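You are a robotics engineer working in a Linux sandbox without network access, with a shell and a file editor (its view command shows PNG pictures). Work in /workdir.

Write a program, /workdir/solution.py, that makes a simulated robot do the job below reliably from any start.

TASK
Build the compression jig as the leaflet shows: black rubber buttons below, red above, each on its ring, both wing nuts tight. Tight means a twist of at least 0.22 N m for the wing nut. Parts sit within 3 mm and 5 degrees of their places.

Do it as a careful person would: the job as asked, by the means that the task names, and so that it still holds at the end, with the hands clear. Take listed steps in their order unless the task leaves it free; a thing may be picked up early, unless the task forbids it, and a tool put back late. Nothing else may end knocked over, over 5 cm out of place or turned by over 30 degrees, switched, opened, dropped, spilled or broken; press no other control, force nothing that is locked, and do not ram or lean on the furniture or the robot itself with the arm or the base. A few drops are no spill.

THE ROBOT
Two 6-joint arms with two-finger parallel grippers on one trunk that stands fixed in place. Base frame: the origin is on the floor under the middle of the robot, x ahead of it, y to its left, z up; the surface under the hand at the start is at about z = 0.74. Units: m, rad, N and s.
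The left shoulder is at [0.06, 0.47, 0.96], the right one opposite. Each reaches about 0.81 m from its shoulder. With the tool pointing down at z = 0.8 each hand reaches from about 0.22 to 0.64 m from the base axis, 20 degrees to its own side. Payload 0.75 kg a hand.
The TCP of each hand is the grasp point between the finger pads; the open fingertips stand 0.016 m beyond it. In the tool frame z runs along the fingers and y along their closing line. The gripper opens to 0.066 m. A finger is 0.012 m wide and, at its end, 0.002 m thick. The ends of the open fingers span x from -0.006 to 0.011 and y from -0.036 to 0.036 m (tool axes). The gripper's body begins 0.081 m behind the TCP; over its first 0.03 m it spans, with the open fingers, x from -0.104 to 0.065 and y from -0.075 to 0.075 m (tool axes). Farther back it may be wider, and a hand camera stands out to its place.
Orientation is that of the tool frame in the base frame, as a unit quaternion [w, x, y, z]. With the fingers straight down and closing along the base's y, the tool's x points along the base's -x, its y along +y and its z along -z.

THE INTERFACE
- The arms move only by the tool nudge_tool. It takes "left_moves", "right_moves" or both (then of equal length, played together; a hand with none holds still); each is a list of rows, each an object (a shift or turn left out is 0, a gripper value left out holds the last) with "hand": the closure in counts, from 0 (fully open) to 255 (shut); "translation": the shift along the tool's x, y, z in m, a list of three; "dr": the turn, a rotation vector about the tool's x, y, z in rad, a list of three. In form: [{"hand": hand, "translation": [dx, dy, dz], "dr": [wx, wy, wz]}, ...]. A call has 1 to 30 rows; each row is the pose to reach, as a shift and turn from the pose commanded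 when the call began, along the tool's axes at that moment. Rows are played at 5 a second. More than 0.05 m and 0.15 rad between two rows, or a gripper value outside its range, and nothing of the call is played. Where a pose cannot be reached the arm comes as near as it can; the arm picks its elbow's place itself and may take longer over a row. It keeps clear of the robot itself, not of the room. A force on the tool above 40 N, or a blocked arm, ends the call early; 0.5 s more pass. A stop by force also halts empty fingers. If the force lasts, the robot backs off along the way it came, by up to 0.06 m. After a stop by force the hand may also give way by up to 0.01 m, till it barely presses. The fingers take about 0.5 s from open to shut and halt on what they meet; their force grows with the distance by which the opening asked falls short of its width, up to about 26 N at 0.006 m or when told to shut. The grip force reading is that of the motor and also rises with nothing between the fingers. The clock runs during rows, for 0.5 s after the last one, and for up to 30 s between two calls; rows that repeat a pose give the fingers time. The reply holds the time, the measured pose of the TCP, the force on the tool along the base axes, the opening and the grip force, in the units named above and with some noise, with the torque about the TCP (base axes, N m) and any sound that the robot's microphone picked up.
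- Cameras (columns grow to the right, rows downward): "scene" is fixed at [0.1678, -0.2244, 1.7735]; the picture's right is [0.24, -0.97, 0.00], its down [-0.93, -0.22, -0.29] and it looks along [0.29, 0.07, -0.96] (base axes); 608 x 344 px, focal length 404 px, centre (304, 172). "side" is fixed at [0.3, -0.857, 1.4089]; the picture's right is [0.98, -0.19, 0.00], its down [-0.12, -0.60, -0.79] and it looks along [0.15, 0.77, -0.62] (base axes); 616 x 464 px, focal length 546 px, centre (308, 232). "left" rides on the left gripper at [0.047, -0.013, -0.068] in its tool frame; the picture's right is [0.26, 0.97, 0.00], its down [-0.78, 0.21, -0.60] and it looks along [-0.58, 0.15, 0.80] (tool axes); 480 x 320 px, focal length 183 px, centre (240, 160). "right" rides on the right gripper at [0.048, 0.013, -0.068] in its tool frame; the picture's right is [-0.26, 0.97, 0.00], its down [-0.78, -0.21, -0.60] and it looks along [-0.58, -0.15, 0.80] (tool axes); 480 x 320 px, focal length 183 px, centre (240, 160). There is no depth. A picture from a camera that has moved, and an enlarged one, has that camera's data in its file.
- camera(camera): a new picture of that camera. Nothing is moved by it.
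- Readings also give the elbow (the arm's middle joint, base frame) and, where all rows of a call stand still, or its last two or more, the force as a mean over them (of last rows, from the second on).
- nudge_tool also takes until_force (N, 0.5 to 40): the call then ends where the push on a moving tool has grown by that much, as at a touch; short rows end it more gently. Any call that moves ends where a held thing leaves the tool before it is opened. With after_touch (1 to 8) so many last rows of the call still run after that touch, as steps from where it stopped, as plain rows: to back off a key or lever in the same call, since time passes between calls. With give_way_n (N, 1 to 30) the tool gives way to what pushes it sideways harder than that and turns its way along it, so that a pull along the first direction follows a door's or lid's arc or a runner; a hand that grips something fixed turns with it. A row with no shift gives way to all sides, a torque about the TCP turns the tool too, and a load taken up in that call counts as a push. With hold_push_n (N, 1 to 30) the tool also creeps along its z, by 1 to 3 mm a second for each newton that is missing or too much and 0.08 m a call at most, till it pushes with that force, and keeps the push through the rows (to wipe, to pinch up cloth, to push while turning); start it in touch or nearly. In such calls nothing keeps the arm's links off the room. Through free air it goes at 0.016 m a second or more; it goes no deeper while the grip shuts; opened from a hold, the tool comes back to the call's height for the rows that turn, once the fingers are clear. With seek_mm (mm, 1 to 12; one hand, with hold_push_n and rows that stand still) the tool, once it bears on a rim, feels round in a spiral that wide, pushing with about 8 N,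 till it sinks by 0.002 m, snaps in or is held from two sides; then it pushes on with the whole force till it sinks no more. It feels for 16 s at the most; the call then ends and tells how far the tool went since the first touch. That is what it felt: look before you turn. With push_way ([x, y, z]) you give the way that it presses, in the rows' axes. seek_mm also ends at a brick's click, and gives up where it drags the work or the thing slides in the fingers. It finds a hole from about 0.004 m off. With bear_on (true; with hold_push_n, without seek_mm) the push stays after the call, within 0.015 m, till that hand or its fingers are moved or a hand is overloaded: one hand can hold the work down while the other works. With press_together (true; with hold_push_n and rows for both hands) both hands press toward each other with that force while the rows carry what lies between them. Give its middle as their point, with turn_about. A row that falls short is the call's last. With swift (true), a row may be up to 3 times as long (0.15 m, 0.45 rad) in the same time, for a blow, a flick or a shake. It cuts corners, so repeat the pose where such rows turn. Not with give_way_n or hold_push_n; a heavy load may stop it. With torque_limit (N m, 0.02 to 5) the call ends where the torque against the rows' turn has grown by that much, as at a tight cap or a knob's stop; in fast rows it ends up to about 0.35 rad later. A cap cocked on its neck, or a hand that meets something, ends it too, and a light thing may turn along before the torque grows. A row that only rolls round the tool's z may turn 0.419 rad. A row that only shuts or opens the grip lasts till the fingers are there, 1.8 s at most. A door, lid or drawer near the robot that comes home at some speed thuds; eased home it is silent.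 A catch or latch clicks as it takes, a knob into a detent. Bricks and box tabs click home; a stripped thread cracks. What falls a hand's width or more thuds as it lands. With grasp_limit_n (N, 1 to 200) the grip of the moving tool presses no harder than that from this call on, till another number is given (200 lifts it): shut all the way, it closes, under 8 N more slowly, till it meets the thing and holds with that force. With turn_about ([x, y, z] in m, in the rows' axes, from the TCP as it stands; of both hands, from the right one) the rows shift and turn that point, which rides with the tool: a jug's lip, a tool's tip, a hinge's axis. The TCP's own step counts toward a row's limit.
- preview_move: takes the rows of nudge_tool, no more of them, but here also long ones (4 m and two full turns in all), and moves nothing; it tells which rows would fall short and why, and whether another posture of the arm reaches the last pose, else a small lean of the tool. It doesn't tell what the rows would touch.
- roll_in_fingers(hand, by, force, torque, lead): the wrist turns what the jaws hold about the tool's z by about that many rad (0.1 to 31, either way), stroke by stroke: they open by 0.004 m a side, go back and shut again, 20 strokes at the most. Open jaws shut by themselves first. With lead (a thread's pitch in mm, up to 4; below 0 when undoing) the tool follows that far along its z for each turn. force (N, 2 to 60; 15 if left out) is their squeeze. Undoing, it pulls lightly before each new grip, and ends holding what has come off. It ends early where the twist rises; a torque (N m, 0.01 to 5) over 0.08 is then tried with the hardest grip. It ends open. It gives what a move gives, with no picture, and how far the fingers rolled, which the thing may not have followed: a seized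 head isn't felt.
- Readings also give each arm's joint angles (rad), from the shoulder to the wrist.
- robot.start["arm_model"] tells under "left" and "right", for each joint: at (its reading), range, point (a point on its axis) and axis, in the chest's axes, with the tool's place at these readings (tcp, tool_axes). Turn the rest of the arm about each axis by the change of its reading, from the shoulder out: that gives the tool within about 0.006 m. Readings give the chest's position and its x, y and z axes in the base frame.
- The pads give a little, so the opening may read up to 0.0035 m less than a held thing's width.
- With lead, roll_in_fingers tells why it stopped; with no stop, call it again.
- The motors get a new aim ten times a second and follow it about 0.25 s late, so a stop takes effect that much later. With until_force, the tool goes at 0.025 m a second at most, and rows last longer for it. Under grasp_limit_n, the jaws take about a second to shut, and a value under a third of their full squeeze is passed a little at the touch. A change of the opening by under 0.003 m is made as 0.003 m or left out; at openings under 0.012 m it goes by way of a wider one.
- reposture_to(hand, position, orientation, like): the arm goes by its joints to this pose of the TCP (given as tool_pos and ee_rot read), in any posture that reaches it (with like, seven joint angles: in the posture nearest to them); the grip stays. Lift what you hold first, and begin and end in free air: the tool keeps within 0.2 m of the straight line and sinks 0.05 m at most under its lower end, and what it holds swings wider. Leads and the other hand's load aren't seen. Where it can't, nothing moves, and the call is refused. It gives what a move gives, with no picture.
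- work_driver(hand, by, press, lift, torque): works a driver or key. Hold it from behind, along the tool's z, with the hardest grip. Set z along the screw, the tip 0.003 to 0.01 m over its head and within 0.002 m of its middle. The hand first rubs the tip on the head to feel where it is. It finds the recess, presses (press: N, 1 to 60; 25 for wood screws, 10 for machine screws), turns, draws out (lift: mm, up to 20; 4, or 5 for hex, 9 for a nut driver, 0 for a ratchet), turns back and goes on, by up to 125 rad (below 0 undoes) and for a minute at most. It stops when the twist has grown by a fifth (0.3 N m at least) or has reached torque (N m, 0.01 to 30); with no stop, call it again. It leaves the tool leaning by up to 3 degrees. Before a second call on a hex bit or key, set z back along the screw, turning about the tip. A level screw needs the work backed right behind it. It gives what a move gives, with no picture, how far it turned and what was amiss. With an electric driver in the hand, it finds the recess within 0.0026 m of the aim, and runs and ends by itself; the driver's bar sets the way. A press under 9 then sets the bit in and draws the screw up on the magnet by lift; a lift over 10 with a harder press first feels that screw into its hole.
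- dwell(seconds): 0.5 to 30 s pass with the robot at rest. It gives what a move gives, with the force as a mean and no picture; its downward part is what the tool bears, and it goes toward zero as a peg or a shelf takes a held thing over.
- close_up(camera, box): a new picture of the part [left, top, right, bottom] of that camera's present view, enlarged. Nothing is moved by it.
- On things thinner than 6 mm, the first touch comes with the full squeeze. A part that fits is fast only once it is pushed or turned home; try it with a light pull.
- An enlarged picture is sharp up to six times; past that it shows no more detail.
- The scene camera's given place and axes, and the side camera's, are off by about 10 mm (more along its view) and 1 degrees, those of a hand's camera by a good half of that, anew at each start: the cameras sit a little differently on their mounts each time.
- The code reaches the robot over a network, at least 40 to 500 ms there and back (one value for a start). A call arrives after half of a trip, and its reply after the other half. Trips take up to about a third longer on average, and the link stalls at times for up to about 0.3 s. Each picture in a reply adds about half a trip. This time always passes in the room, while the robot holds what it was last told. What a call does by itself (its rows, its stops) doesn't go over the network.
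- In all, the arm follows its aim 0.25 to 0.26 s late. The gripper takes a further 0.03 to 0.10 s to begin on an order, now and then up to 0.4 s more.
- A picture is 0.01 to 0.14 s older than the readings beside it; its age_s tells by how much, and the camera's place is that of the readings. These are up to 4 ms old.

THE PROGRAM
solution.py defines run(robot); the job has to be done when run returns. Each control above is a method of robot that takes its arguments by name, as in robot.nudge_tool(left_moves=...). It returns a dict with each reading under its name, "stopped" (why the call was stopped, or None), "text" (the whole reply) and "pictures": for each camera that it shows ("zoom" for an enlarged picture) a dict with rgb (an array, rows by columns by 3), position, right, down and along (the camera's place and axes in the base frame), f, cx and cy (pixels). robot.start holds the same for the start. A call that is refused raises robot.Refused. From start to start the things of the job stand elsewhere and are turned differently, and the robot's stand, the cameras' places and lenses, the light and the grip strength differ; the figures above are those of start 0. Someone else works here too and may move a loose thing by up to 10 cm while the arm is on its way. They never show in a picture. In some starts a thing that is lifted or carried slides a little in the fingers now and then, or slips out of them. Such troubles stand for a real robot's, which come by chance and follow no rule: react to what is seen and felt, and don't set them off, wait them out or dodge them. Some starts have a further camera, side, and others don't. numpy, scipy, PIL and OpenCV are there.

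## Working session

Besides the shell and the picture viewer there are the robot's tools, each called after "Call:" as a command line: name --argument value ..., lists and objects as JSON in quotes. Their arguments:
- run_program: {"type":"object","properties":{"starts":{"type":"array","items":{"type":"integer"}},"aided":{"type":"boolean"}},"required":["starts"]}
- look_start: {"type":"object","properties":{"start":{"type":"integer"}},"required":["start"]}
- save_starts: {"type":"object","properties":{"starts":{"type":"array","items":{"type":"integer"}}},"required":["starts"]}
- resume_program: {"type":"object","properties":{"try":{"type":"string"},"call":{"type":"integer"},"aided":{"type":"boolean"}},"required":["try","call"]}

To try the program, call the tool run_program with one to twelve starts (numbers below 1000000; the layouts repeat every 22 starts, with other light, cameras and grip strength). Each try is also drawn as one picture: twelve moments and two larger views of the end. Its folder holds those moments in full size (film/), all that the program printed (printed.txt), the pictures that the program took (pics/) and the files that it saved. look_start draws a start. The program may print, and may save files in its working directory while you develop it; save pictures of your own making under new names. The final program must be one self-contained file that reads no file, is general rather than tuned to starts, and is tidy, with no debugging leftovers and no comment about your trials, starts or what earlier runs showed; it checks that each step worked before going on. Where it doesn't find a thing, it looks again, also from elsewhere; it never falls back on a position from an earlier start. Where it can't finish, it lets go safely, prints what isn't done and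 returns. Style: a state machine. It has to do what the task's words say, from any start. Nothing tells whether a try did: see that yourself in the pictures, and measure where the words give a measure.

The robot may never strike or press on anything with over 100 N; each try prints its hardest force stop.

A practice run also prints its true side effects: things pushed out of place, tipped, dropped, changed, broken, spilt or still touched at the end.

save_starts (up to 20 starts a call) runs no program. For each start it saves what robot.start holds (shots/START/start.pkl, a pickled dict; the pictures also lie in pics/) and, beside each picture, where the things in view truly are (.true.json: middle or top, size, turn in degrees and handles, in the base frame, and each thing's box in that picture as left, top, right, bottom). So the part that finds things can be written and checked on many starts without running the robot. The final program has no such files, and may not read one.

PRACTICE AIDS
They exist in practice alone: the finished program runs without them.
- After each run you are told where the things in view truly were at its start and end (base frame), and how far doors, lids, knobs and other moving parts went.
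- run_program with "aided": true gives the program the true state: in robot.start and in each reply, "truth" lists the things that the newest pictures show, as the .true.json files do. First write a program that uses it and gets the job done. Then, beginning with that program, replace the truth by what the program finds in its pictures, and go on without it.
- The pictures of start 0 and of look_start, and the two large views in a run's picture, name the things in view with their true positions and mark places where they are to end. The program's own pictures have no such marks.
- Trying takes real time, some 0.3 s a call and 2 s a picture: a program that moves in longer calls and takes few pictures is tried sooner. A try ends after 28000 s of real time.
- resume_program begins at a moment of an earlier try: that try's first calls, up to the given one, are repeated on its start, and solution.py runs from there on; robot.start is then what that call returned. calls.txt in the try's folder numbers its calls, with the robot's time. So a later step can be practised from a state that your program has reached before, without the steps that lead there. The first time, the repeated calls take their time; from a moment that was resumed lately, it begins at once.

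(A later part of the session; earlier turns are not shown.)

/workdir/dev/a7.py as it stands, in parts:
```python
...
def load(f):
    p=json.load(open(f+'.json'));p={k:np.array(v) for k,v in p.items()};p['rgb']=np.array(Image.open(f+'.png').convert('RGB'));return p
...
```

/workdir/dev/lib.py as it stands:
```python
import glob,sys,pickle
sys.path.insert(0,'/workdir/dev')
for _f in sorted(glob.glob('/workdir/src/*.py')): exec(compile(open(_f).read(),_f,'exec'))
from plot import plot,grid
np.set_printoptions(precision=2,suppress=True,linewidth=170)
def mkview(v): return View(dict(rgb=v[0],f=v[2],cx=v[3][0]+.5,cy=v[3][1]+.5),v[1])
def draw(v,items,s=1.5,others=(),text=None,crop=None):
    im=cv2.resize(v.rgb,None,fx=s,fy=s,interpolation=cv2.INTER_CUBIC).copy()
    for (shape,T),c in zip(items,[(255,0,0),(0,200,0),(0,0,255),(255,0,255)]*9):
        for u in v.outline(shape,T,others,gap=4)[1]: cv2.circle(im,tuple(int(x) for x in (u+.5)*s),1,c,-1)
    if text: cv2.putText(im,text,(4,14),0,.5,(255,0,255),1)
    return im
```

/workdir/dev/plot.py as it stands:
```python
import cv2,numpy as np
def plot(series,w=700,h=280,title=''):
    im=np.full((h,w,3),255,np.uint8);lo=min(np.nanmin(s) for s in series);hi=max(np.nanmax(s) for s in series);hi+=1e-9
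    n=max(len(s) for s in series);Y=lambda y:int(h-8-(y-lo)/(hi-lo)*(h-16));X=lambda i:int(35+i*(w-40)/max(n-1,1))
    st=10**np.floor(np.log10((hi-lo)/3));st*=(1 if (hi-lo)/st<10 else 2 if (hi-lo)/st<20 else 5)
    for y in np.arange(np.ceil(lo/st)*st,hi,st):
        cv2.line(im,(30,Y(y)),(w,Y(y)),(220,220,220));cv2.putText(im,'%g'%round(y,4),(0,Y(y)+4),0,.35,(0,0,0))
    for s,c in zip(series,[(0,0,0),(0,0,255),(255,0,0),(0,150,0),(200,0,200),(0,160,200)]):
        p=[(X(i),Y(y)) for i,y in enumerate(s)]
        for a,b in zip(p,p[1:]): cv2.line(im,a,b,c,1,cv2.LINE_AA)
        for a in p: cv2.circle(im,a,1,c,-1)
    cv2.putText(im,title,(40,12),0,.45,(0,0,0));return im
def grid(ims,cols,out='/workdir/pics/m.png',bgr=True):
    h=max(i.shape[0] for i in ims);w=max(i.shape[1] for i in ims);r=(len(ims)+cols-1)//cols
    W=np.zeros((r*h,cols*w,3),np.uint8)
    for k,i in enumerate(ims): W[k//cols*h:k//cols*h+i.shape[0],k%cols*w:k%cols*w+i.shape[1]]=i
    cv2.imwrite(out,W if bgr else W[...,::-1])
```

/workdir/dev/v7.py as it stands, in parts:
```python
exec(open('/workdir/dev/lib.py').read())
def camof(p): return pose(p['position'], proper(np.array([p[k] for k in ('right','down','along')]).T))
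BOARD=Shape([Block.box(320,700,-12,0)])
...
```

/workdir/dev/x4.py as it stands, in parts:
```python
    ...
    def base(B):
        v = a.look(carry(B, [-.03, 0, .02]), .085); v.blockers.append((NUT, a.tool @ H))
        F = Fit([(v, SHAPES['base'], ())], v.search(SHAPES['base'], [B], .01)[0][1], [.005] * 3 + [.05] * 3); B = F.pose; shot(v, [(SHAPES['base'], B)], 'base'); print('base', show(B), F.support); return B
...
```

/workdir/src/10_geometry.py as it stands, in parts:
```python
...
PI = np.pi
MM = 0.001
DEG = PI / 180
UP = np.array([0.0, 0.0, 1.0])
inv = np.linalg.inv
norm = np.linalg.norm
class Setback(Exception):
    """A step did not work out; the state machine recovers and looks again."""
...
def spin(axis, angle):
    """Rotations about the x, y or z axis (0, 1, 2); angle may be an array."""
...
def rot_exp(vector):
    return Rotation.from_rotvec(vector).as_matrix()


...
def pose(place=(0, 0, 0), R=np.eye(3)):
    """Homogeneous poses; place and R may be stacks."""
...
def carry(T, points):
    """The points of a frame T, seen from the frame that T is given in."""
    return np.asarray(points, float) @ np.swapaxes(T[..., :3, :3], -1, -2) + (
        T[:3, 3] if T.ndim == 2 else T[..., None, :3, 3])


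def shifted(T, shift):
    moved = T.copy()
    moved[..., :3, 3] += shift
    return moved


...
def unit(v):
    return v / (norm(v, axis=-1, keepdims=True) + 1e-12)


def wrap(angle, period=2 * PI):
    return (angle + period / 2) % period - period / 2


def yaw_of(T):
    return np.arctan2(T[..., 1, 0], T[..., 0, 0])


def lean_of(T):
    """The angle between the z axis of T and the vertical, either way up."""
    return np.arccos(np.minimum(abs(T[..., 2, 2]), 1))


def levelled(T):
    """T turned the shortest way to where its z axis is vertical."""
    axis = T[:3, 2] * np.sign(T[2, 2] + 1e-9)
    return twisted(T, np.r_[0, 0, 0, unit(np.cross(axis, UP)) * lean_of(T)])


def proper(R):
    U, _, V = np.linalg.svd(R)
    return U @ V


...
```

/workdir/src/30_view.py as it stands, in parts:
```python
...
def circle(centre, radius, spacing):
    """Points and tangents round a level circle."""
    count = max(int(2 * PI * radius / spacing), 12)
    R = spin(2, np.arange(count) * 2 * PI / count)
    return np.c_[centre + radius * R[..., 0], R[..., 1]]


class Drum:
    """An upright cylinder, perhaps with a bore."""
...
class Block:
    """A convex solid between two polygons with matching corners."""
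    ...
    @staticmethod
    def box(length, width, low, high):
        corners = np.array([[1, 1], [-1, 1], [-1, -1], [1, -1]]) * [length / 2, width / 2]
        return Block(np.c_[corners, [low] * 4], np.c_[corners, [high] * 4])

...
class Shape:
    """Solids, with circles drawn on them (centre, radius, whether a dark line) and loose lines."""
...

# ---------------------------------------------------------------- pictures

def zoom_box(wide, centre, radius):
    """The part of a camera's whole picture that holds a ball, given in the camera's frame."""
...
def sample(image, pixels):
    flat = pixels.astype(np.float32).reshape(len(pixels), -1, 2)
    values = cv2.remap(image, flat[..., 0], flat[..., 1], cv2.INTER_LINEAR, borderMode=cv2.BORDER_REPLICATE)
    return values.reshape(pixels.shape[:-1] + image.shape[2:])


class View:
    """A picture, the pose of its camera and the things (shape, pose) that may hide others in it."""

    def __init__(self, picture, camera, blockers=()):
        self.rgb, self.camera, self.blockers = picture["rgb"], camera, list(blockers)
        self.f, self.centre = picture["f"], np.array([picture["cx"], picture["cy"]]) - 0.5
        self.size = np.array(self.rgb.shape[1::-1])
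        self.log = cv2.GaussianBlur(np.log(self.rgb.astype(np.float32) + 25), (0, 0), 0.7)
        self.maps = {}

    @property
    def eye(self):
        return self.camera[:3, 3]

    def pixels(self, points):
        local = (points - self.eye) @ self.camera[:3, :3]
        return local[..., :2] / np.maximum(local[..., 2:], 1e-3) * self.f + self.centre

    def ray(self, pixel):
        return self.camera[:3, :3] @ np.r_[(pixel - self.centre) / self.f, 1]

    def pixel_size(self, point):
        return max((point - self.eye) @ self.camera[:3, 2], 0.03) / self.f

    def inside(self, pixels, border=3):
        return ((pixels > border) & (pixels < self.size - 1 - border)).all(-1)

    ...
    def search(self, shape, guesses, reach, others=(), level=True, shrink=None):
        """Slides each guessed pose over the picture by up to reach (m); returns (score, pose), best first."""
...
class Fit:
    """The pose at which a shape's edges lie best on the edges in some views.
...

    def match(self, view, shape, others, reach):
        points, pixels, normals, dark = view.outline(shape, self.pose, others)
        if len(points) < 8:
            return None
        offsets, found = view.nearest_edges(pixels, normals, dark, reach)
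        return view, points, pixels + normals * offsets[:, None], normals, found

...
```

View /workdir/pics/m.png

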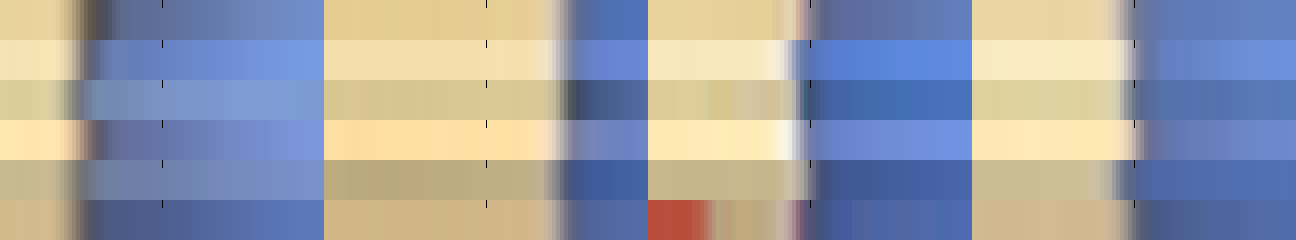

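```bash
cd /workdir; python - <<'EOF'
exec(open('/workdir/dev/lib.py').read())
def camof(p): return pose(p['position'], proper(np.array([p[k] for k in ('right','down','along')]).T))
def hit(v,u,z): r=v.ray(np.array(u,float)); return v.eye+r*(z-v.eye[2])/r[2]
D=pickle.load(open('runs/016_start3/data.pkl','rb')); v=View(D['wide'],camof(D['wide'])); s=View(D['side'],camof(D['side']))
for z in (.84,.86,.88,.90,.96): print(z,hit(v,(200,739-464),z)*1e3,hit(v,(60,692-464),z)*1e3,hit(s,(672-616,549-464),z)*1e3,hit(s,(1000-616,592-464),z)*1e3)
EOF
cat > src/40_parts.py <<'EOF'


# ---------------------------------------------------------------- the parts (sizes in mm)

TABLE, BOARD_TOP = 0.740, 0.752
BASE_TOP = BOARD_TOP + 12 * MM
STUD_X, STUD_TOP, RING_X = 70, 65, 36
STUDS, RINGS = (-STUD_X, STUD_X), (-RING_X, 0, RING_X)
THREAD_PITCH = 1.25 * MM
WING = np.array([[6, -8.7], [14.7, -6], [20, 1], [18.9, 8.5], [12.3, 8.5], [6.2, -1]])
BOARD_HALF = np.array([160, 350]) * MM
BEAM_FRONT = 0.185


def wing(side):
    return Block(*[np.c_[side * WING[:, 0], [y] * 6, WING[:, 1]] for y in (-1.85, 1.85)])


SHAPES = {
    "base": Shape([Block.box(189, 69.5, -11.9, 0)] + [Drum(3.95, 0, STUD_TOP - 1.1, x) for x in STUDS],
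                  [((x, 0, 0), 15.6, 1) for x in RINGS] + [((x, 0, STUD_TOP), 3, 0) for x in STUDS]),
    "plate": Shape([Block.box(169.3, 49.5, -4, 4)],
                   [((x, 0, 4), 15.6, 1) for x in RINGS] + [((x, 0, 4), 4.7, 0) for x in STUDS]),
    "spacer": Shape([Drum(11, -4.6, 4.6, bore=4.9)]),
    "washer": Shape([Drum(11.5, -2, 2, bore=4.4)]),
    "black": Shape([Drum(14.5, -6.1, 6.1)]),
    "red": Shape([Drum(14.5, -6.1, 6.1)]),
    "nut": Shape([Drum(8, -10, 0, bore=4.4), wing(1), wing(-1)]),
    "board": Shape([Block.box(*2 * BOARD_HALF / MM, -12, 0)]),
    "risers": Shape([Block.box(160, 44, -10, 0)]),
    "peg": Shape([Drum(9, -8, 0)]),
    "leaflet": Shape([Block.box(140 - x, 440, 0, 2.3 * x + 9, middle=70 + x / 2) for x in range(0, 124, 4)]),
    "beam": Shape([Block.box(2 * BEAM_FRONT / MM, 1180, 0, 140)])}
BOARD_RIM = Shape([], lines=SHAPES["board"].solids[0].lines[4:8])
STANDS = {"plate": "risers", "washer": "peg"}

# The leaflet's steps: the part, where along the base it goes, and how high its underside then is.
LAYERS = (("spacer", STUDS, 0), ("black", RINGS, 0), ("plate", (0,), 12.5),
          ("spacer", STUDS, 20.5), ("red", RINGS, 20.5), ("plate", (0,), 33),
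          ("washer", STUDS, 41), ("nut", STUDS, 45))
BUTTONS = ("black", "red")


class Thing:
    """Something on the bench, or, with its pose given in the base's frame, a seat of the jig."""

    def __init__(self, kind, T):
        self.kind, self.shape, self.pose = kind, SHAPES[kind], T

    @property
    def place(self):
        return self.pose[:3, 3]

    @property
    def corners(self):
        return carry(self.pose, self.shape.corners)


def laid(kind, R, place, level):
    """The pose with the orientation R in which a part touches a level surface at this place."""
    return pose([place[0], place[1], level - (SHAPES[kind].corners @ R[2]).min()], R)


def leaflet_seats():
    return [Thing(kind, laid(kind, np.eye(3), (x * MM, 0), level * MM)) for kind, row, level in LAYERS for x in row]


class Relief:
    """Height maps of some things, a millimetre to the cell: a fine one, and a coarse one with wide margins."""

    CORNER, SIZE = np.array([-0.1, -0.9]), np.array([1200, 1800])

    def __init__(self, things):
        self.fine, self.coarse = np.full((2, *self.SIZE), TABLE, np.float32)
        solids = [carry(thing.pose, solid.corners) for thing in things for solid in thing.shape.solids]
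        for corners in sorted(solids, key=lambda corners: corners[:, 2].max()):
            hull = cv2.convexHull(self.cells(corners)[:, ::-1].astype(np.int32))
            for heights, margin in ((self.fine, 1), (self.coarse, 8)):
                cv2.fillConvexPoly(heights, hull, corners[:, 2].max())
                cv2.polylines(heights, [hull], True, corners[:, 2].max(), 2 * margin)

    def cells(self, points):
        return np.clip(((points[..., :2] - self.CORNER) / MM + 0.5).astype(int), 0, self.SIZE - 1)

    def under(self, points, coarse=False):
        cells = self.cells(points)
        return (self.coarse if coarse else self.fine)[cells[..., 0], cells[..., 1]].astype(float)

    def clearance(self, points, coarse=False):
        return (points[..., 2] - self.under(points, coarse)).min(-1)
EOF
python - <<'EOF'
import re
p='/workdir/src/30_view.py'; s=open(p).read()
s=s.replace('''    def box(length, width, low, high):
        corners = np.array([[1, 1], [-1, 1], [-1, -1], [1, -1]]) * [length / 2, width / 2]''','''    def box(length, width, low, high, middle=0.0):
        corners = np.array([[1, 1], [-1, 1], [-1, -1], [1, -1]]) * [length / 2, width / 2] + [middle, 0]''')
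s=s.replace("count = max(int(2 * PI * radius / spacing), 12)","count = max(int(2 * PI * radius / spacing), 16)")
s=s.replace('''    def inside(self, pixels, border=3):''','''    def hit(self, pixel, level):
        """Where the ray through a pixel meets a level plane."""
        ray = self.ray(pixel)
        return self.eye + ray * (level - self.eye[2]) / ray[2]

    def inside(self, pixels, border=3):''')
open(p,'w').write(s)
EOF
cat > src/50_survey.py <<'EOF'


# ---------------------------------------------------------------- finding things

LYING, PROPPED = spin(0, PI / 2), spin(0, 124 * DEG)
FLAT_SPREAD = [6 * MM, 6 * MM, 1.5 * MM, DEG, DEG, 0.3]
LOOSE_SPREAD = [6 * MM, 6 * MM, 2.5 * MM, 0.25, 0.25, 0.3]


def headings(step, full=360):
    return spin(2, np.arange(0, full, step) * DEG)


def resting_poses(kind, place, ground):
    """The ways in which a part may lie at this place: flat, on its side, or leaning on a step nearby."""
    if kind in ("base", "plate"):
        return [laid(kind, R, place, ground.under(place)) for R in headings(3, 180)]
    if kind == "nut":
        lying = headings(15) @ LYING
        level = [*headings(15, 180), *lying, *headings(15) @ PROPPED,
                 *lying @ spin(2, 17 * DEG), *lying @ spin(2, -17 * DEG)]
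        leaning = lying
    else:
        level, leaning = [np.eye(3), *headings(15, 180) @ LYING], [np.eye(3)]
    ways = headings(15)[..., 0]
    near, around = ground.under(place + 4 * MM * ways), ground.under(place + 15 * MM * ways)
    poses = [laid(kind, R, place, height) for height in {near.min(), near.max()} for R in level]
    if 5 * MM < np.ptp(around):
        downhill = unit((around < around.max() - 5 * MM) @ ways)
        for tilt in (20, 33, 46):
            for swing in (0,) if kind == "nut" else (-30, -15, 0, 15, 30):
                turn = rot_exp(np.cross(UP, spin(2, swing * DEG) @ downhill) * tilt * DEG)
                poses += [laid(kind, turn @ R, place, around.min()) for R in leaning]
    return poses


def locate(view, kind, guesses, reach, others=(), tries=5, reaches=(8, 5, 3, 2)):
    """The best fit of a part in a view, starting from the guesses that match best; None if there is none."""
    fits = []
    for _, T in view.search(SHAPES[kind], guesses, reach, others)[:tries]:
        flat = lean_of(T) < 3 * DEG
        fit = Fit([(view, SHAPES[kind], others)], T, FLAT_SPREAD if flat else LOOSE_SPREAD, reaches=reaches)
        fits.append((fit.trust + 0.04 * flat, len(fits), fit))
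    return max(fits)[2] if fits else None


def ring_mean(mask, inner, outer):
    """The mean of a mask between two distances (cells) from each cell."""
    distance = np.hypot(*np.mgrid[-outer:outer + 1, -outer:outer + 1])
    kernel = ((distance >= inner) & (distance <= outer)).astype(np.float32)
    return cv2.filter2D(mask.astype(np.float32), -1, kernel / kernel.sum())


class Overview:
    """Several views joined into a map of the board's surroundings, with colours relative to its wood."""

    HALF = np.array([380, 620])

    def __init__(self, views, board):
        self.views, self.board = views, board
        x, y = np.mgrid[-self.HALF[0]:self.HALF[0], -self.HALF[1]:self.HALF[1]] * MM
        self.points = carry(board, np.stack([x, y, np.full(x.shape, 6 * MM)], -1))
        self.outside = np.maximum(abs(x) - BOARD_HALF[0], abs(y) - BOARD_HALF[1])
        self.source, best = np.full(x.shape, -1), np.zeros(x.shape)
        colours = np.zeros(self.points.shape, np.float32)
        for number, view in enumerate(views):
            pixels = view.pixels(self.points)
            worth = np.minimum(np.minimum(pixels, view.size - pixels).min(-1), 150) / view.pixel_size(board[:3, 3]) ** 2
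            worth[self.shadows(view, view.blockers)] = 0
            wood = (worth > 0) & (self.outside < 0)
            if wood.sum() > 5000:
                seen, better = sample(view.log, pixels), worth > best
                colours[better] = seen[better] - np.median(seen[wood][::7], axis=0)
                self.source[better], best[better] = number, worth[better]
        red, yellow, light = colours[..., 0] - colours[..., 1], colours[..., 1] - colours[..., 2], colours.mean(-1)
        grey = (abs(red + 0.04) < 0.16) & (yellow > -0.36)
        dark, steel = grey & (light < -0.5), grey & (yellow < -0.08) & (light > -0.55)
        self.pale = grey & (light > -0.3) & (self.source >= 0)
        self.masks = {"base": steel, "plate": steel, "nut": steel, "washer": dark, "black": dark,
                      "red": red > 0.3, "spacer": (yellow > 0.1) & (red < 0.25)}

    def shadows(self, view, things):
        """The cells that these (shape, pose) cover in a view."""
        covered = np.zeros(self.source.shape, np.uint8)
        for shape, T in things:
            for solid in shape.solids:
                feet = np.array([view.hit(pixel, self.points[0, 0, 2]) for pixel in view.pixels(carry(T, solid.corners))])
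                cells = np.clip(carry(inv(self.board), feet)[:, :2] / MM + self.HALF, -5000, 5000)
                cv2.fillConvexPoly(covered, cv2.convexHull(cells[:, ::-1].astype(np.int32)), 1)
        return cv2.dilate(covered, np.ones((5, 5), np.uint8)) > 0

    def likeness(self, kind, known):
        """How much each cell looks like the middle of such a part, leaving out the things already known."""
        mask = self.masks[kind].copy()
        for number, view in enumerate(self.views):
            mask &= ~(self.shadows(view, known) & (self.source == number))
        if kind in ("base", "plate"):
            return ring_mean(mask, 0, 45) * (self.outside < 30 * MM)
        if kind == "washer":
            return ring_mean(mask, 6, 10) - ring_mean(mask, 0, 3) - ring_mean(mask, 16, 20)
        if kind == "nut":
            return 1.5 * ring_mean(mask, 0, 15) - 2 * ring_mean(mask, 26, 32)
        if kind == "spacer":
            return ring_mean(mask, 0, 10) - ring_mean(mask, 15, 19)
        return ring_mean(mask, 0, 11) - ring_mean(mask, 20, 24)

    def find(self, kind, count, known, ground, decoys=()):
        """The count likeliest parts of a kind; known holds the things that they cannot be."""
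        others = [(thing.shape, thing.pose) for thing in known]
        likeness, shape, found = self.likeness(kind, others), SHAPES[kind], []
        likeness -= 2 * np.maximum(self.outside - 20 * MM, 0).clip(None, 0.1)
        large = shape.radius > 50 * MM
        for _ in range(count + 3):
            cell = np.unravel_index(likeness.argmax(), likeness.shape)
            like, view = likeness[cell], self.views[self.source[cell]]
            if like < 0.1:
                break
            cv2.circle(likeness, (int(cell[1]), int(cell[0])), 40 if large else 20, 0, -1)
            pixel = view.pixels(self.points[cell])
            ray = np.array([view.hit(pixel, level) for level in np.arange(0.82, TABLE, -2 * MM)])
            place = ray[np.argmax(ray[:, 2] - ground.under(ray) < 7 * MM)]
            fit = locate(view, kind, resting_poses(kind, place, ground), 60 * MM if large else 7 * MM,
                         others, reaches=(6, 4, 3, 2) if large else (3, 2, 2))
            if fit and fit.trust > 0.4:
                doubt = sum(norm(fit.pose[:2, 3] - decoy[:2]) < 15 * MM for decoy in decoys)
                found.append((fit.trust + 0.6 * like - 0.4 * doubt, Thing(kind, fit.pose)))
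        chosen = []
        for _, thing in sorted(found, key=lambda entry: -entry[0]):
            if all(norm(thing.place - other.place) > (45 if large else 12) * MM for other in chosen):
                chosen.append(thing)
        return chosen[:count]

    def leaflet(self):
        """The leaflet's stand, known by the lower edge of the large pale sheet behind the board."""
        sheet = self.pale & (self.outside > 4 * MM)
        sheet[:self.HALF[0]] = False
        sheet = cv2.morphologyEx(sheet.astype(np.uint8), cv2.MORPH_OPEN, np.ones((5, 5), np.uint8))
        sheet = cv2.morphologyEx(sheet, cv2.MORPH_CLOSE, np.ones((9, 9), np.uint8))
        outlines = cv2.findContours(sheet, cv2.RETR_EXTERNAL, cv2.CHAIN_APPROX_NONE)[0]
        for outline in sorted(outlines, key=cv2.contourArea, reverse=True)[:3]:
            corners = cv2.approxPolyDP(cv2.convexHull(outline), 6, True)[:, 0, ::-1]
            sides = [(a, b) for a, b in zip(corners, np.roll(corners, 1, 0))
                     if abs(b[1] - a[1]) > 300 and max(a[0], b[0]) < 2 * self.HALF[0] - 10]
            if sides:
                ends = []
                for cell in map(tuple, min(sides, key=lambda side: side[0][0] + side[1][0])):
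                    view = self.views[self.source[cell]]
                    ends.append(view.hit(view.pixels(self.points[cell]), TABLE))
                along = ends[1] - ends[0]
                return Thing("leaflet", pose(np.mean(ends, 0), spin(2, -np.arctan(along[0] / along[1]))))
        return Thing("leaflet", self.board @ pose([BOARD_HALF[0] + 20 * MM, 0, TABLE - BOARD_TOP]))


class Bench:
    """What is known of the things on the table, and the fixed camera that surveys them."""

    def __init__(self, robot):
        self.robot = robot
        self.camera = self.board = self.base = None
        self.fixtures, self.loose, self.decoys = [], [], []
        self.seats, self.built = leaflet_seats(), []

    def jig(self):
        """The parts that are on the base already."""
        return [Thing(seat.kind, self.base.pose @ seat.pose) for seat in self.built]

    def furniture(self):
        return [self.board, Thing("beam", pose([0, 0, 0.83])), *self.fixtures]

    def relief(self, without=()):
        return Relief([t for t in self.furniture() + [self.base] + self.jig() + self.loose if t not in without])

    def ground(self):
        """The surfaces that a loose part may rest on."""
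        return self.relief(without=self.loose)

    def blockers(self, without=None):
        return [(t.shape, t.pose) for t in [self.base] + self.jig() + self.loose if t is not without]

    def missing(self, kind):
        return sum(seat.kind == kind for seat in self.seats[len(self.built):])

    def photograph(self):
        """The fixed camera's whole picture and enlargements that cover the board, which is found at first use."""
        wide = self.robot.camera(camera="scene")["pictures"]["scene"]
        first = self.board is None
        if first:
            camera = pose(wide["position"], proper(np.array([wide["right"], wide["down"], wide["along"]]).T))
            view = View(wide, camera)
            guesses = [pose([0.5, 0, BOARD_TOP], R) for R in spin(2, np.arange(-20, 21, 2) * DEG)]
            board = Fit([(view, BOARD_RIM, ())], view.search(BOARD_RIM, guesses, 0.25)[0][1], [0.03] * 6).pose
        else:
            camera, board = self.camera, self.board.pose
        views = [View(wide, camera)]
        for middle in carry(inv(camera) @ board, [(x, y, 0) for x in (-0.11, 0.11) for y in (-0.3, 0, 0.3)]):
            tile = self.robot.close_up(camera="scene", box=zoom_box(wide, middle, 0.155))
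            views.append(View(tile["pictures"]["zoom"], camera))
        if first:
            fit = Fit([(view, BOARD_RIM, ()) for view in views[1:]], board, [0.03] * 6, reaches=(6, 4, 3, 2))
            if fit.support < 0.5:
                raise Setback("the board is not to be seen")
            self.board = Thing("board", pose([*fit.pose[:2, 3], BOARD_TOP], spin(2, yaw_of(fit.pose))))
            self.camera = self.board.pose @ inv(fit.pose) @ camera
            for view in views:
                view.camera = self.camera
        return views

    def survey(self, more_views=()):
        """Finds the base and all the parts that are still loose."""
        views = self.photograph() + list(more_views)
        overview = Overview(views, self.board.pose)
        first = not self.fixtures
        self.find_base(overview)
        if first:
            self.fixtures.append(overview.leaflet())
        self.loose = []
        for kind in ("plate", "red", "spacer", "washer", "black", "nut"):
            known = self.jig() + self.loose
            if kind in ("plate", "nut"):
                known = known + [self.base]
            else:
                known = [thing for thing in known if thing.kind != "plate"]
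            ground = self.ground()
            if first and kind in STANDS:
                ground.fine += np.ptp(SHAPES[STANDS[kind]].corners[:, 2])
            found = overview.find(kind, self.missing(kind), known, ground, self.decoys)
            if first and kind in STANDS:
                self.fixtures += [Thing(STANDS[kind], shifted(levelled(t.pose), UP * t.shape.corners[:, 2].min()))
                                  for t in found]
            self.loose += found

    def find_base(self, overview):
        """Looks for the base where it was, and then all over the board."""
        if self.base:
            stack = [(thing.shape, thing.pose) for thing in self.jig()]
            fit = Fit([(view, self.base.shape, stack) for view in overview.views[1:]], self.base.pose,
                      FLAT_SPREAD, reaches=(4, 3, 2))
            if fit.trust > 0.55:
                self.base.pose = on_board(fit.pose)
                return
        found = overview.find("base", 1, [], Relief([Thing("board", self.board.pose @ pose(R=np.diag([1.3, 1.2, 1])))]))
        if not found:
            raise Setback("the base is not to be seen")
        self.base = Thing("base", on_board(found[0].pose))

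    def register(self, base):
        """Shifts all that the fixed camera has told, so that the base is where the hands see it."""
        shift = base @ inv(self.base.pose)
        self.camera = shift @ self.camera
        for thing in [self.board, self.base] + self.fixtures + self.loose:
            thing.pose = shift @ thing.pose


def on_board(base):
    """The pose of the base, set exactly level on the board."""
    return pose([base[0, 3], base[1, 3], BASE_TOP], spin(2, yaw_of(base)))
EOF
python - <<'EOF'
p='/workdir/src/30_view.py'; s=open(p).read()
s=s.replace('''    def match(self, view, shape, others, reach):''','''    @property
    def trust(self):
        """The share of the shape's edges that were found, marked down where few of them are in view."""
        return self.support * self.count / (self.count + 6)

    def match(self, view, shape, others, reach):''')
open(p,'w').write(s)
EOF
cat > dev/t_survey.py <<'EOF'
exec(open('/workdir/dev/lib.py').read())
import time
class Fake:
    def __init__(s,D): s.D=D; s.k=0
    def camera(s,camera): s.k=0; return dict(pictures=dict(scene=s.D['wide']))
    def close_up(s,camera,box): s.k+=1; return dict(pictures=dict(zoom=s.D['tiles'][s.k-1]))
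KIND=dict(brass='spacer',thick='washer',red='red',black='black',wing='nut',pressure='plate',compression='base')
def bench_of(f):
    D=pickle.load(open(f,'rb')); b=Bench(Fake(D)); b.survey()
    t=[t for t in D['truth'] if 'base' in t['name']][0]
    b.register(pose([*t['centre'][:2],BASE_TOP],spin(2,yaw_of(b.base.pose)+wrap(t['yaw']*DEG-yaw_of(b.base.pose),PI)*0)))
    return b,D
if __name__=='__main__':
  for f in sorted(glob.glob('runs/01[67]_start*/data.pkl')):
    s=f.split('start')[1].split('/')[0]
    if len(sys.argv)>1 and s not in sys.argv[1:]: continue
    t0=time.time(); b,D=bench_of(f); out=[]; errs=[]
    for t in D['truth']:
        k=KIND[t['name'].split()[0]]
        if k=='base': continue
        c=[x for x in b.loose if x.kind==k]
        if not c: out.append(('MISS',k)); continue
        x=min(c,key=lambda x:norm(x.place-t['centre'])); e=(x.place-t['centre'])*1e3; tl=min(t['tilt'],180-t['tilt']); errs.append(e)
        if norm(e)>5 or abs(lean_of(x.pose)/DEG-tl)>12: out.append((k,t['centre'],t['tilt'],e.round(0).tolist(),round(lean_of(x.pose)/DEG)))
    L=b.fixtures[0]
    print(s,'%.1fs'%(time.time()-t0),len(b.loose),np.median(np.abs(errs),0).round(1),'leaf',(L.place[:2]*1e3).round(),round(yaw_of(L.pose)/DEG),'nuts',[((x.place[:2]*1e3).round().tolist(),round(lean_of(x.pose)/DEG)) for x in b.loose if x.kind=='nut'],out)
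    b.robot=None; pickle.dump(b,open(f'dev/bench{s}.pkl','wb'))
EOF
python dev/t_survey.py
```

```text
0.84 [193.86 108.71 840.  ] [188.21 440.61 840.  ] [ 180.35 -602.87  840.  ] [189.22  73.64 840.  ]
0.86 [194.57 103.83 860.  ] [189.04 428.46 860.  ] [ 205.1  -582.98  860.  ] [213.72  74.1  860.  ]
0.88 [195.27  98.95 880.  ] [189.86 416.32 880.  ] [ 229.86 -563.1   880.  ] [238.22  74.56 880.  ]
0.9 [195.97  94.07 900.  ] [190.69 404.18 900.  ] [ 254.62 -543.21  900.  ] [262.72  75.01 900.  ]
0.96 [198.07  79.44 960.  ] [193.16 367.75 960.  ] [ 328.89 -483.56  960.  ] [336.23  76.38 960.  ]
0 5.9s 16 [0.3 0.3 0.1] leaf [715. -25.] 10 nuts [([521.0, -228.0], 84), ([632.0, -271.0], 86)] []
11 6.0s 16 [0.9 0.7 0.2] leaf [693. -67.] 10 nuts [([535.0, -665.0], 54), ([622.0, -672.0], 88)] [('nut', [0.613, -0.341, 0.75], 76, [9.0, -331.0, -2.0], 88)]
18 5.7s 16 [1.9 1.8 0.1] leaf [ 717. -100.] -4 nuts [([531.0, -371.0], 88), ([286.0, 260.0], 88)] [('spacer', [0.462, 0.295, 0.757], 0, [5.0, -1.0, -0.0], 1)]
2 5.4s 16 [1.1 1.2 0.3] leaf [ 738. -173.] -2 nuts [([374.0, -30.0], 89), ([608.0, -724.0], 81)] [('spacer', [0.373, 0.206, 0.757], 0, [42.0, 20.0, -0.0], 0), ('nut', [0.608, -0.355, 0.76], 90, [-0.0, -369.0, -12.0], 81)]
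3 6.2s 16 [0.5 0.3 0.1] leaf [720. -32.] -8 nuts [([526.0, -208.0], 80), ([648.0, -115.0], 86)] [('black', [0.366, -0.335, 0.758], 0, [2.0, -2.0, -7.0], 3)]
9 5.7s 16 [1.2 0.6 0.1] leaf [ 745. -126.] -1 nuts [([660.0, -715.0], 58), ([698.0, -721.0], 88)] [('spacer', [0.409, 0.118, 0.757], 0, [30.0, 134.0, -0.0], 0), ('spacer', [0.365, 0.218, 0.757], 0, [74.0, 34.0, -0.0], 0), ('nut', [0.359, -0.196, 0.76], 90, [301.0, -519.0, -12.0], 58)]
1 5.2s 16 [1.3 0.6 0.2] leaf [721. -67.] -12 nuts [([599.0, -88.0], 90), ([625.0, -229.0], 89)] []
10 6.6s 14 [0.9 0.8 0.3] leaf [ 717. -221.] 2 nuts [([368.0, -237.0], 88), ([560.0, -216.0], 81)] [('spacer', [0.359, 0.116, 0.757], 0, [130.0, 139.0, -0.0], 1), ('spacer', [0.408, 0.175, 0.757], 0, [81.0, 80.0, -0.0], 1), ('spacer', [0.373, 0.22, 0.757], 0, [116.0, 35.0, -0.0], 1)]
12 5.4s 16 [1.7 0.9 0.4] leaf [743. -39.] 7 nuts [([396.0, 51.0], 87), ([758.0, -669.0], 59)] [('spacer', [0.361, 0.097, 0.757], 0, [23.0, 112.0, -0.0], 0), ('spacer', [0.388, 0.142, 0.757], 0, [-4.0, 67.0, -0.0], 0), ('nut', [0.358, -0.129, 0.76], 90, [38.0, 180.0, -0.0], 87)]
15 6.0s 16 [2.3 0.8 0.1] leaf [699. -22.] 0 nuts [([653.0, -63.0], 88), ([477.0, -380.0], 88)] [('spacer', [0.354, 0.125, 0.757], 0, [95.0, -4.0, -0.0], 1), ('spacer', [0.387, 0.226, 0.757], 0, [5.0, 2.0, -0.0], 0)]
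16 6.4s 16 [1.2 1.3 0.4] leaf [ 738. -120.] -4 nuts [([581.0, -172.0], 84), ([399.0, -385.0], 83)] [('washer', [0.58, -0.31, 0.762], 0, [1.0, 3.0, 9.0], 81)]
19 7.5s 16 [0.5 0.4 0.1] leaf [ 681. -104.] -10 nuts [([597.0, -192.0], 89), ([193.0, -502.0], 89)] []
33 5.6s 16 [0.6 0.3 0.2] leaf [693. -66.] 10 nuts [([321.0, 51.0], 89), ([680.0, 586.0], 58)] [('nut', [0.613, -0.341, 0.75], 76, [-292.0, 392.0, 9.0], 89)]
4 7.2s 16 [3.7 1.8 0.1] leaf [732. -18.] -4 nuts [([531.0, -173.0], 86), ([315.0, -609.0], 52)] [('spacer', [0.397, 0.24, 0.757], 0, [4.0, 3.0, -0.0], 0), ('black', [0.475, -0.339, 0.758], 0, [-6.0, 1.0, 0.0], 0), ('spacer', [0.451, 0.346, 0.757], 0, [7.0, 3.0, -0.0], 1), ('red', [0.552, -0.302, 0.758], 0, [-5.0, -0.0, 0.0], 0)]
46 6.2s 16 [0.3 0.1 0.2] leaf [ 737. -170.] -1 nuts [([375.0, -31.0], 87), ([609.0, -356.0], 86)] []
6 5.6s 16 [2.5 0.8 0.4] leaf [748. -27.] -17 nuts [([612.0, -716.0], 68), ([341.0, -244.0], 81)] []
7 6.1s 16 [2.6 1.  0.1] leaf [739. -13.] 8 nuts [([625.0, -342.0], 78), ([497.0, -388.0], 90)] [('black', [0.388, -0.343, 0.758], 0, [5.0, -3.0, 0.0], 1), ('nut', [0.618, -0.342, 0.76], 90, [7.0, -0.0, -0.0], 78)]
8 5.3s 16 [1.4 1.3 0.2] leaf [ 722. -152.] -3 nuts [([535.0, -20.0], 90), ([569.0, -145.0], 82)] []
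```

```bash
cd /workdir; cat > dev/v8.py <<'EOF'
exec(open('/workdir/dev/t_survey.py').read().split("if __name__")[0])
rows=[]
for f in ['runs/016_start9','runs/017_start10','runs/017_start12','runs/016_start11','runs/016_start2']:
    D=pickle.load(open(f+'/data.pkl','rb')); b=Bench(Fake(D)); V=b.photograph(); O=Overview(V,b.board.pose); row=[]
    rgb=np.zeros(O.points.shape,np.uint8); col=np.zeros(O.points.shape)
    for n,v in enumerate(V):
        m=O.source==n; rgb[m]=sample(v.rgb,v.pixels(O.points))[m]
        if m.any(): L=sample(v.log,v.pixels(O.points)); col[m]=(L-np.median(L[m&(O.outside<0)],0))[m] if (m&(O.outside<0)).any() else 0
    for t in D['truth']:
        if t['name'][:5] not in('brass','wing '): continue
        c=(carry(inv(b.board.pose),np.array(t['centre']))[:2]/MM+O.HALF).astype(int); s=np.s_[c[0]-40:c[0]+40,c[1]-40:c[1]+40]
        k='spacer' if t['name'][0]=='b' else 'nut'; y=col[s][...,1]-col[s][...,2]
        row.append(np.hstack([rgb[s],np.dstack([np.clip(128+y*400,0,255).astype(np.uint8)]*3),np.dstack([O.masks[k][s].astype(np.uint8)*255]*3)]))
    rows.append(np.hstack(row))
cv2.imwrite('pics/m.png',cv2.resize(np.vstack(rows),None,fx=1.3,fy=1.3)[...,::-1])
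EOF
python dev/v8.py
```

```text
(no output)
```

View /workdir/pics/m.png

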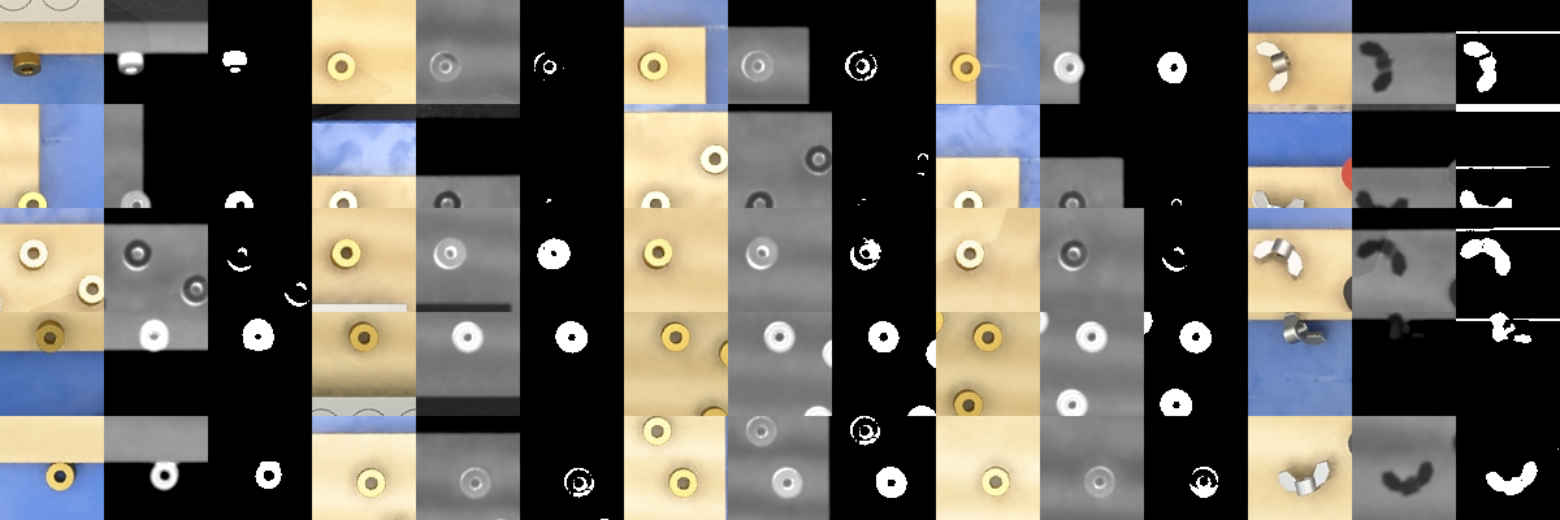

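```bash
cd /workdir; python - <<'EOF'
p='/workdir/src/50_survey.py'; s=open(p).read()
s=s.replace('''        self.masks = {"base": steel, "plate": steel, "nut": steel, "washer": dark, "black": dark,
                      "red": red > 0.3, "spacer": (yellow > 0.1) & (red < 0.25)}
''','''        holes = np.minimum(3 * (ring_mean(light, 7, 10) - ring_mean(light, 0, 3)), 0.9) - ring_mean(steel, 14, 18)
        self.masks = {"base": steel, "plate": steel, "nut": steel, "washer": dark, "black": dark,
                      "red": red > 0.3, "spacer": (yellow > 0.1) & (red < 0.25)}
        self.holes = holes * (ring_mean(light, 6, 9).clip(None, 0) > -0.2)
        self.table = self.table_top(np.dstack([red, yellow]))

    def table_top(self, hues):
        """The cells over the table: those hemmed in by the hue that is found round the board."""
        hue = np.median(hues[(self.outside > 5 * MM) & (self.outside < 25 * MM)], axis=0)
        top = (norm(hues - hue, axis=-1) < 0.22) | (self.outside < 25 * MM)
        top = cv2.morphologyEx(top.astype(np.uint8), cv2.MORPH_CLOSE, np.ones((7, 7), np.uint8))
        outline = max(cv2.findContours(top, cv2.RETR_EXTERNAL, cv2.CHAIN_APPROX_SIMPLE)[0], key=cv2.contourArea)
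        return cv2.drawContours(np.zeros_like(top), [outline], 0, 1, -1) > 0
''')
s=s.replace('''        mask = self.masks[kind].copy()
        for number, view in enumerate(self.views):
            mask &= ~(self.shadows(view, known) & (self.source == number))
''','''        free = self.table.copy()
        for number, view in enumerate(self.views):
            free &= ~(self.shadows(view, known) & (self.source == number))
        mask = self.masks[kind] & free
''')
s=s.replace("return ring_mean(mask, 0, 10) - ring_mean(mask, 15, 19)","return np.maximum(ring_mean(mask, 0, 10) - ring_mean(mask, 15, 19), self.holes * free)")
s=s.replace("likeness -= 2 * np.maximum(self.outside - 20 * MM, 0).clip(None, 0.1)","likeness *= np.interp(self.outside, [20 * MM, 120 * MM], [1, 0.5])")
s=s.replace("return ring_mean(mask, 6, 10) - ring_mean(mask, 0, 3) - ring_mean(mask, 16, 20)","return ring_mean(mask, 6, 10) - ring_mean(mask, 0, 3) - 2 * ring_mean(mask, 15, 19)")
s=s.replace('''    if kind in ("base", "plate"):
        return [laid(kind, R, place, ground.under(place)) for R in headings(3, 180)]
''','''    if kind in ("base", "plate"):
        return [laid(kind, R, place, ground.under(place)) for R in headings(3, 180)]
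''')
s=s.replace('''    else:
        level, leaning = [np.eye(3), *headings(15, 180) @ LYING], [np.eye(3)]''','''    elif kind == "washer":
        level = leaning = [np.eye(3)]
    else:
        level, leaning = [np.eye(3), *headings(15, 180) @ LYING], [np.eye(3)]''')
open(p,'w').write(s)
p='/workdir/src/40_parts.py'; s=open(p).read()
s=s.replace("BEAM_FRONT = 0.185","BEAM_FRONT = 0.195").replace("1180, 0, 140)","1220, 0, 850)")
open(p,'w').write(s)
p='/workdir/src/50_survey.py'; s=open(p).read()
s=s.replace('Thing("beam", pose([0, 0, 0.83]))','Thing("beam", pose())')
open(p,'w').write(s)
p='/workdir/dev/t_survey.py'; s=open(p).read()
s=s.replace("spin(2,yaw_of(b.base.pose)+wrap(t['yaw']*DEG-yaw_of(b.base.pose),PI)*0)","spin(2,yaw_of(b.base.pose)-yaw_of(b.board.pose))")
open(p,'w').write(s)
EOF
python dev/t_survey.py
```

```text
0 6.1s 16 [0.3 0.3 0.1] leaf [715. -24.] 10 nuts [([521.0, -228.0], 84), ([633.0, -271.0], 86)] []
11 6.1s 16 [0.5 0.3 0.2] leaf [693. -66.] 10 nuts [([321.0, 52.0], 89), ([612.0, -340.0], 79)] []
18 5.5s 16 [0.3 0.4 0.1] leaf [716. -95.] -3 nuts [([534.0, -369.0], 88), ([624.0, -270.0], 87)] []
2 5.2s 16 [0.6 0.5 0.3] leaf [ 738. -171.] -1 nuts [([374.0, -31.0], 89), ([609.0, -355.0], 83)] []
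3 5.7s 16 [0.1 0.4 0.1] leaf [720. -32.] -9 nuts [([525.0, -208.0], 80), ([647.0, -115.0], 86)] [('black', [0.366, -0.335, 0.758], 0, [1.0, -2.0, -7.0], 3)]
9 5.7s 16 [0.4 0.3 0.1] leaf [ 745. -125.] -1 nuts [([359.0, -304.0], 88), ([359.0, -197.0], 89)] []
1 5.5s 16 [0.4 0.3 0.2] leaf [722. -68.] -12 nuts [([599.0, -88.0], 90), ([624.0, -230.0], 89)] []
10 6.3s 16 [0.3 0.3 0.3] leaf [ 717. -221.] 2 nuts [([367.0, -236.0], 88), ([559.0, -216.0], 81)] []
12 5.6s 16 [0.3 0.2 0.1] leaf [744. -39.] 7 nuts [([397.0, 52.0], 87), ([357.0, -129.0], 84)] []
15 5.7s 16 [0.3 0.3 0.1] leaf [697. -20.] 1 nuts [([652.0, -61.0], 88), ([480.0, -380.0], 88)] []
16 5.7s 16 [0.4 0.3 0.4] leaf [ 737. -122.] -5 nuts [([581.0, -174.0], 84), ([397.0, -385.0], 83)] []
19 6.0s 16 [0.5 0.4 0.1] leaf [ 681. -104.] -10 nuts [([597.0, -192.0], 89), ([611.0, -12.0], 71)] []
33 5.9s 16 [0.4 0.4 0.2] leaf [693. -66.] 10 nuts [([321.0, 52.0], 89), ([611.0, -342.0], 77)] []
4 5.4s 16 [0.4 0.4 0.1] leaf [732. -15.] -2 nuts [([626.0, 97.0], 87), ([533.0, -173.0], 86)] []
46 5.2s 16 [0.3 0.1 0.2] leaf [ 737. -170.] -2 nuts [([375.0, -31.0], 87), ([609.0, -356.0], 86)] []
6 7.3s 16 [0.3 0.2 0.4] leaf [747. -24.] -17 nuts [([343.0, -246.0], 81), ([652.0, -311.0], 89)] []
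7 5.9s 16 [0.2 0.1 0.1] leaf [738. -16.] 7 nuts [([620.0, -343.0], 78), ([491.0, -387.0], 90)] [('nut', [0.618, -0.342, 0.76], 90, [2.0, -1.0, -0.0], 78)]
8 5.6s 16 [0.1 0.4 0.2] leaf [ 723. -155.] -3 nuts [([536.0, -21.0], 90), ([570.0, -147.0], 82)] []
```

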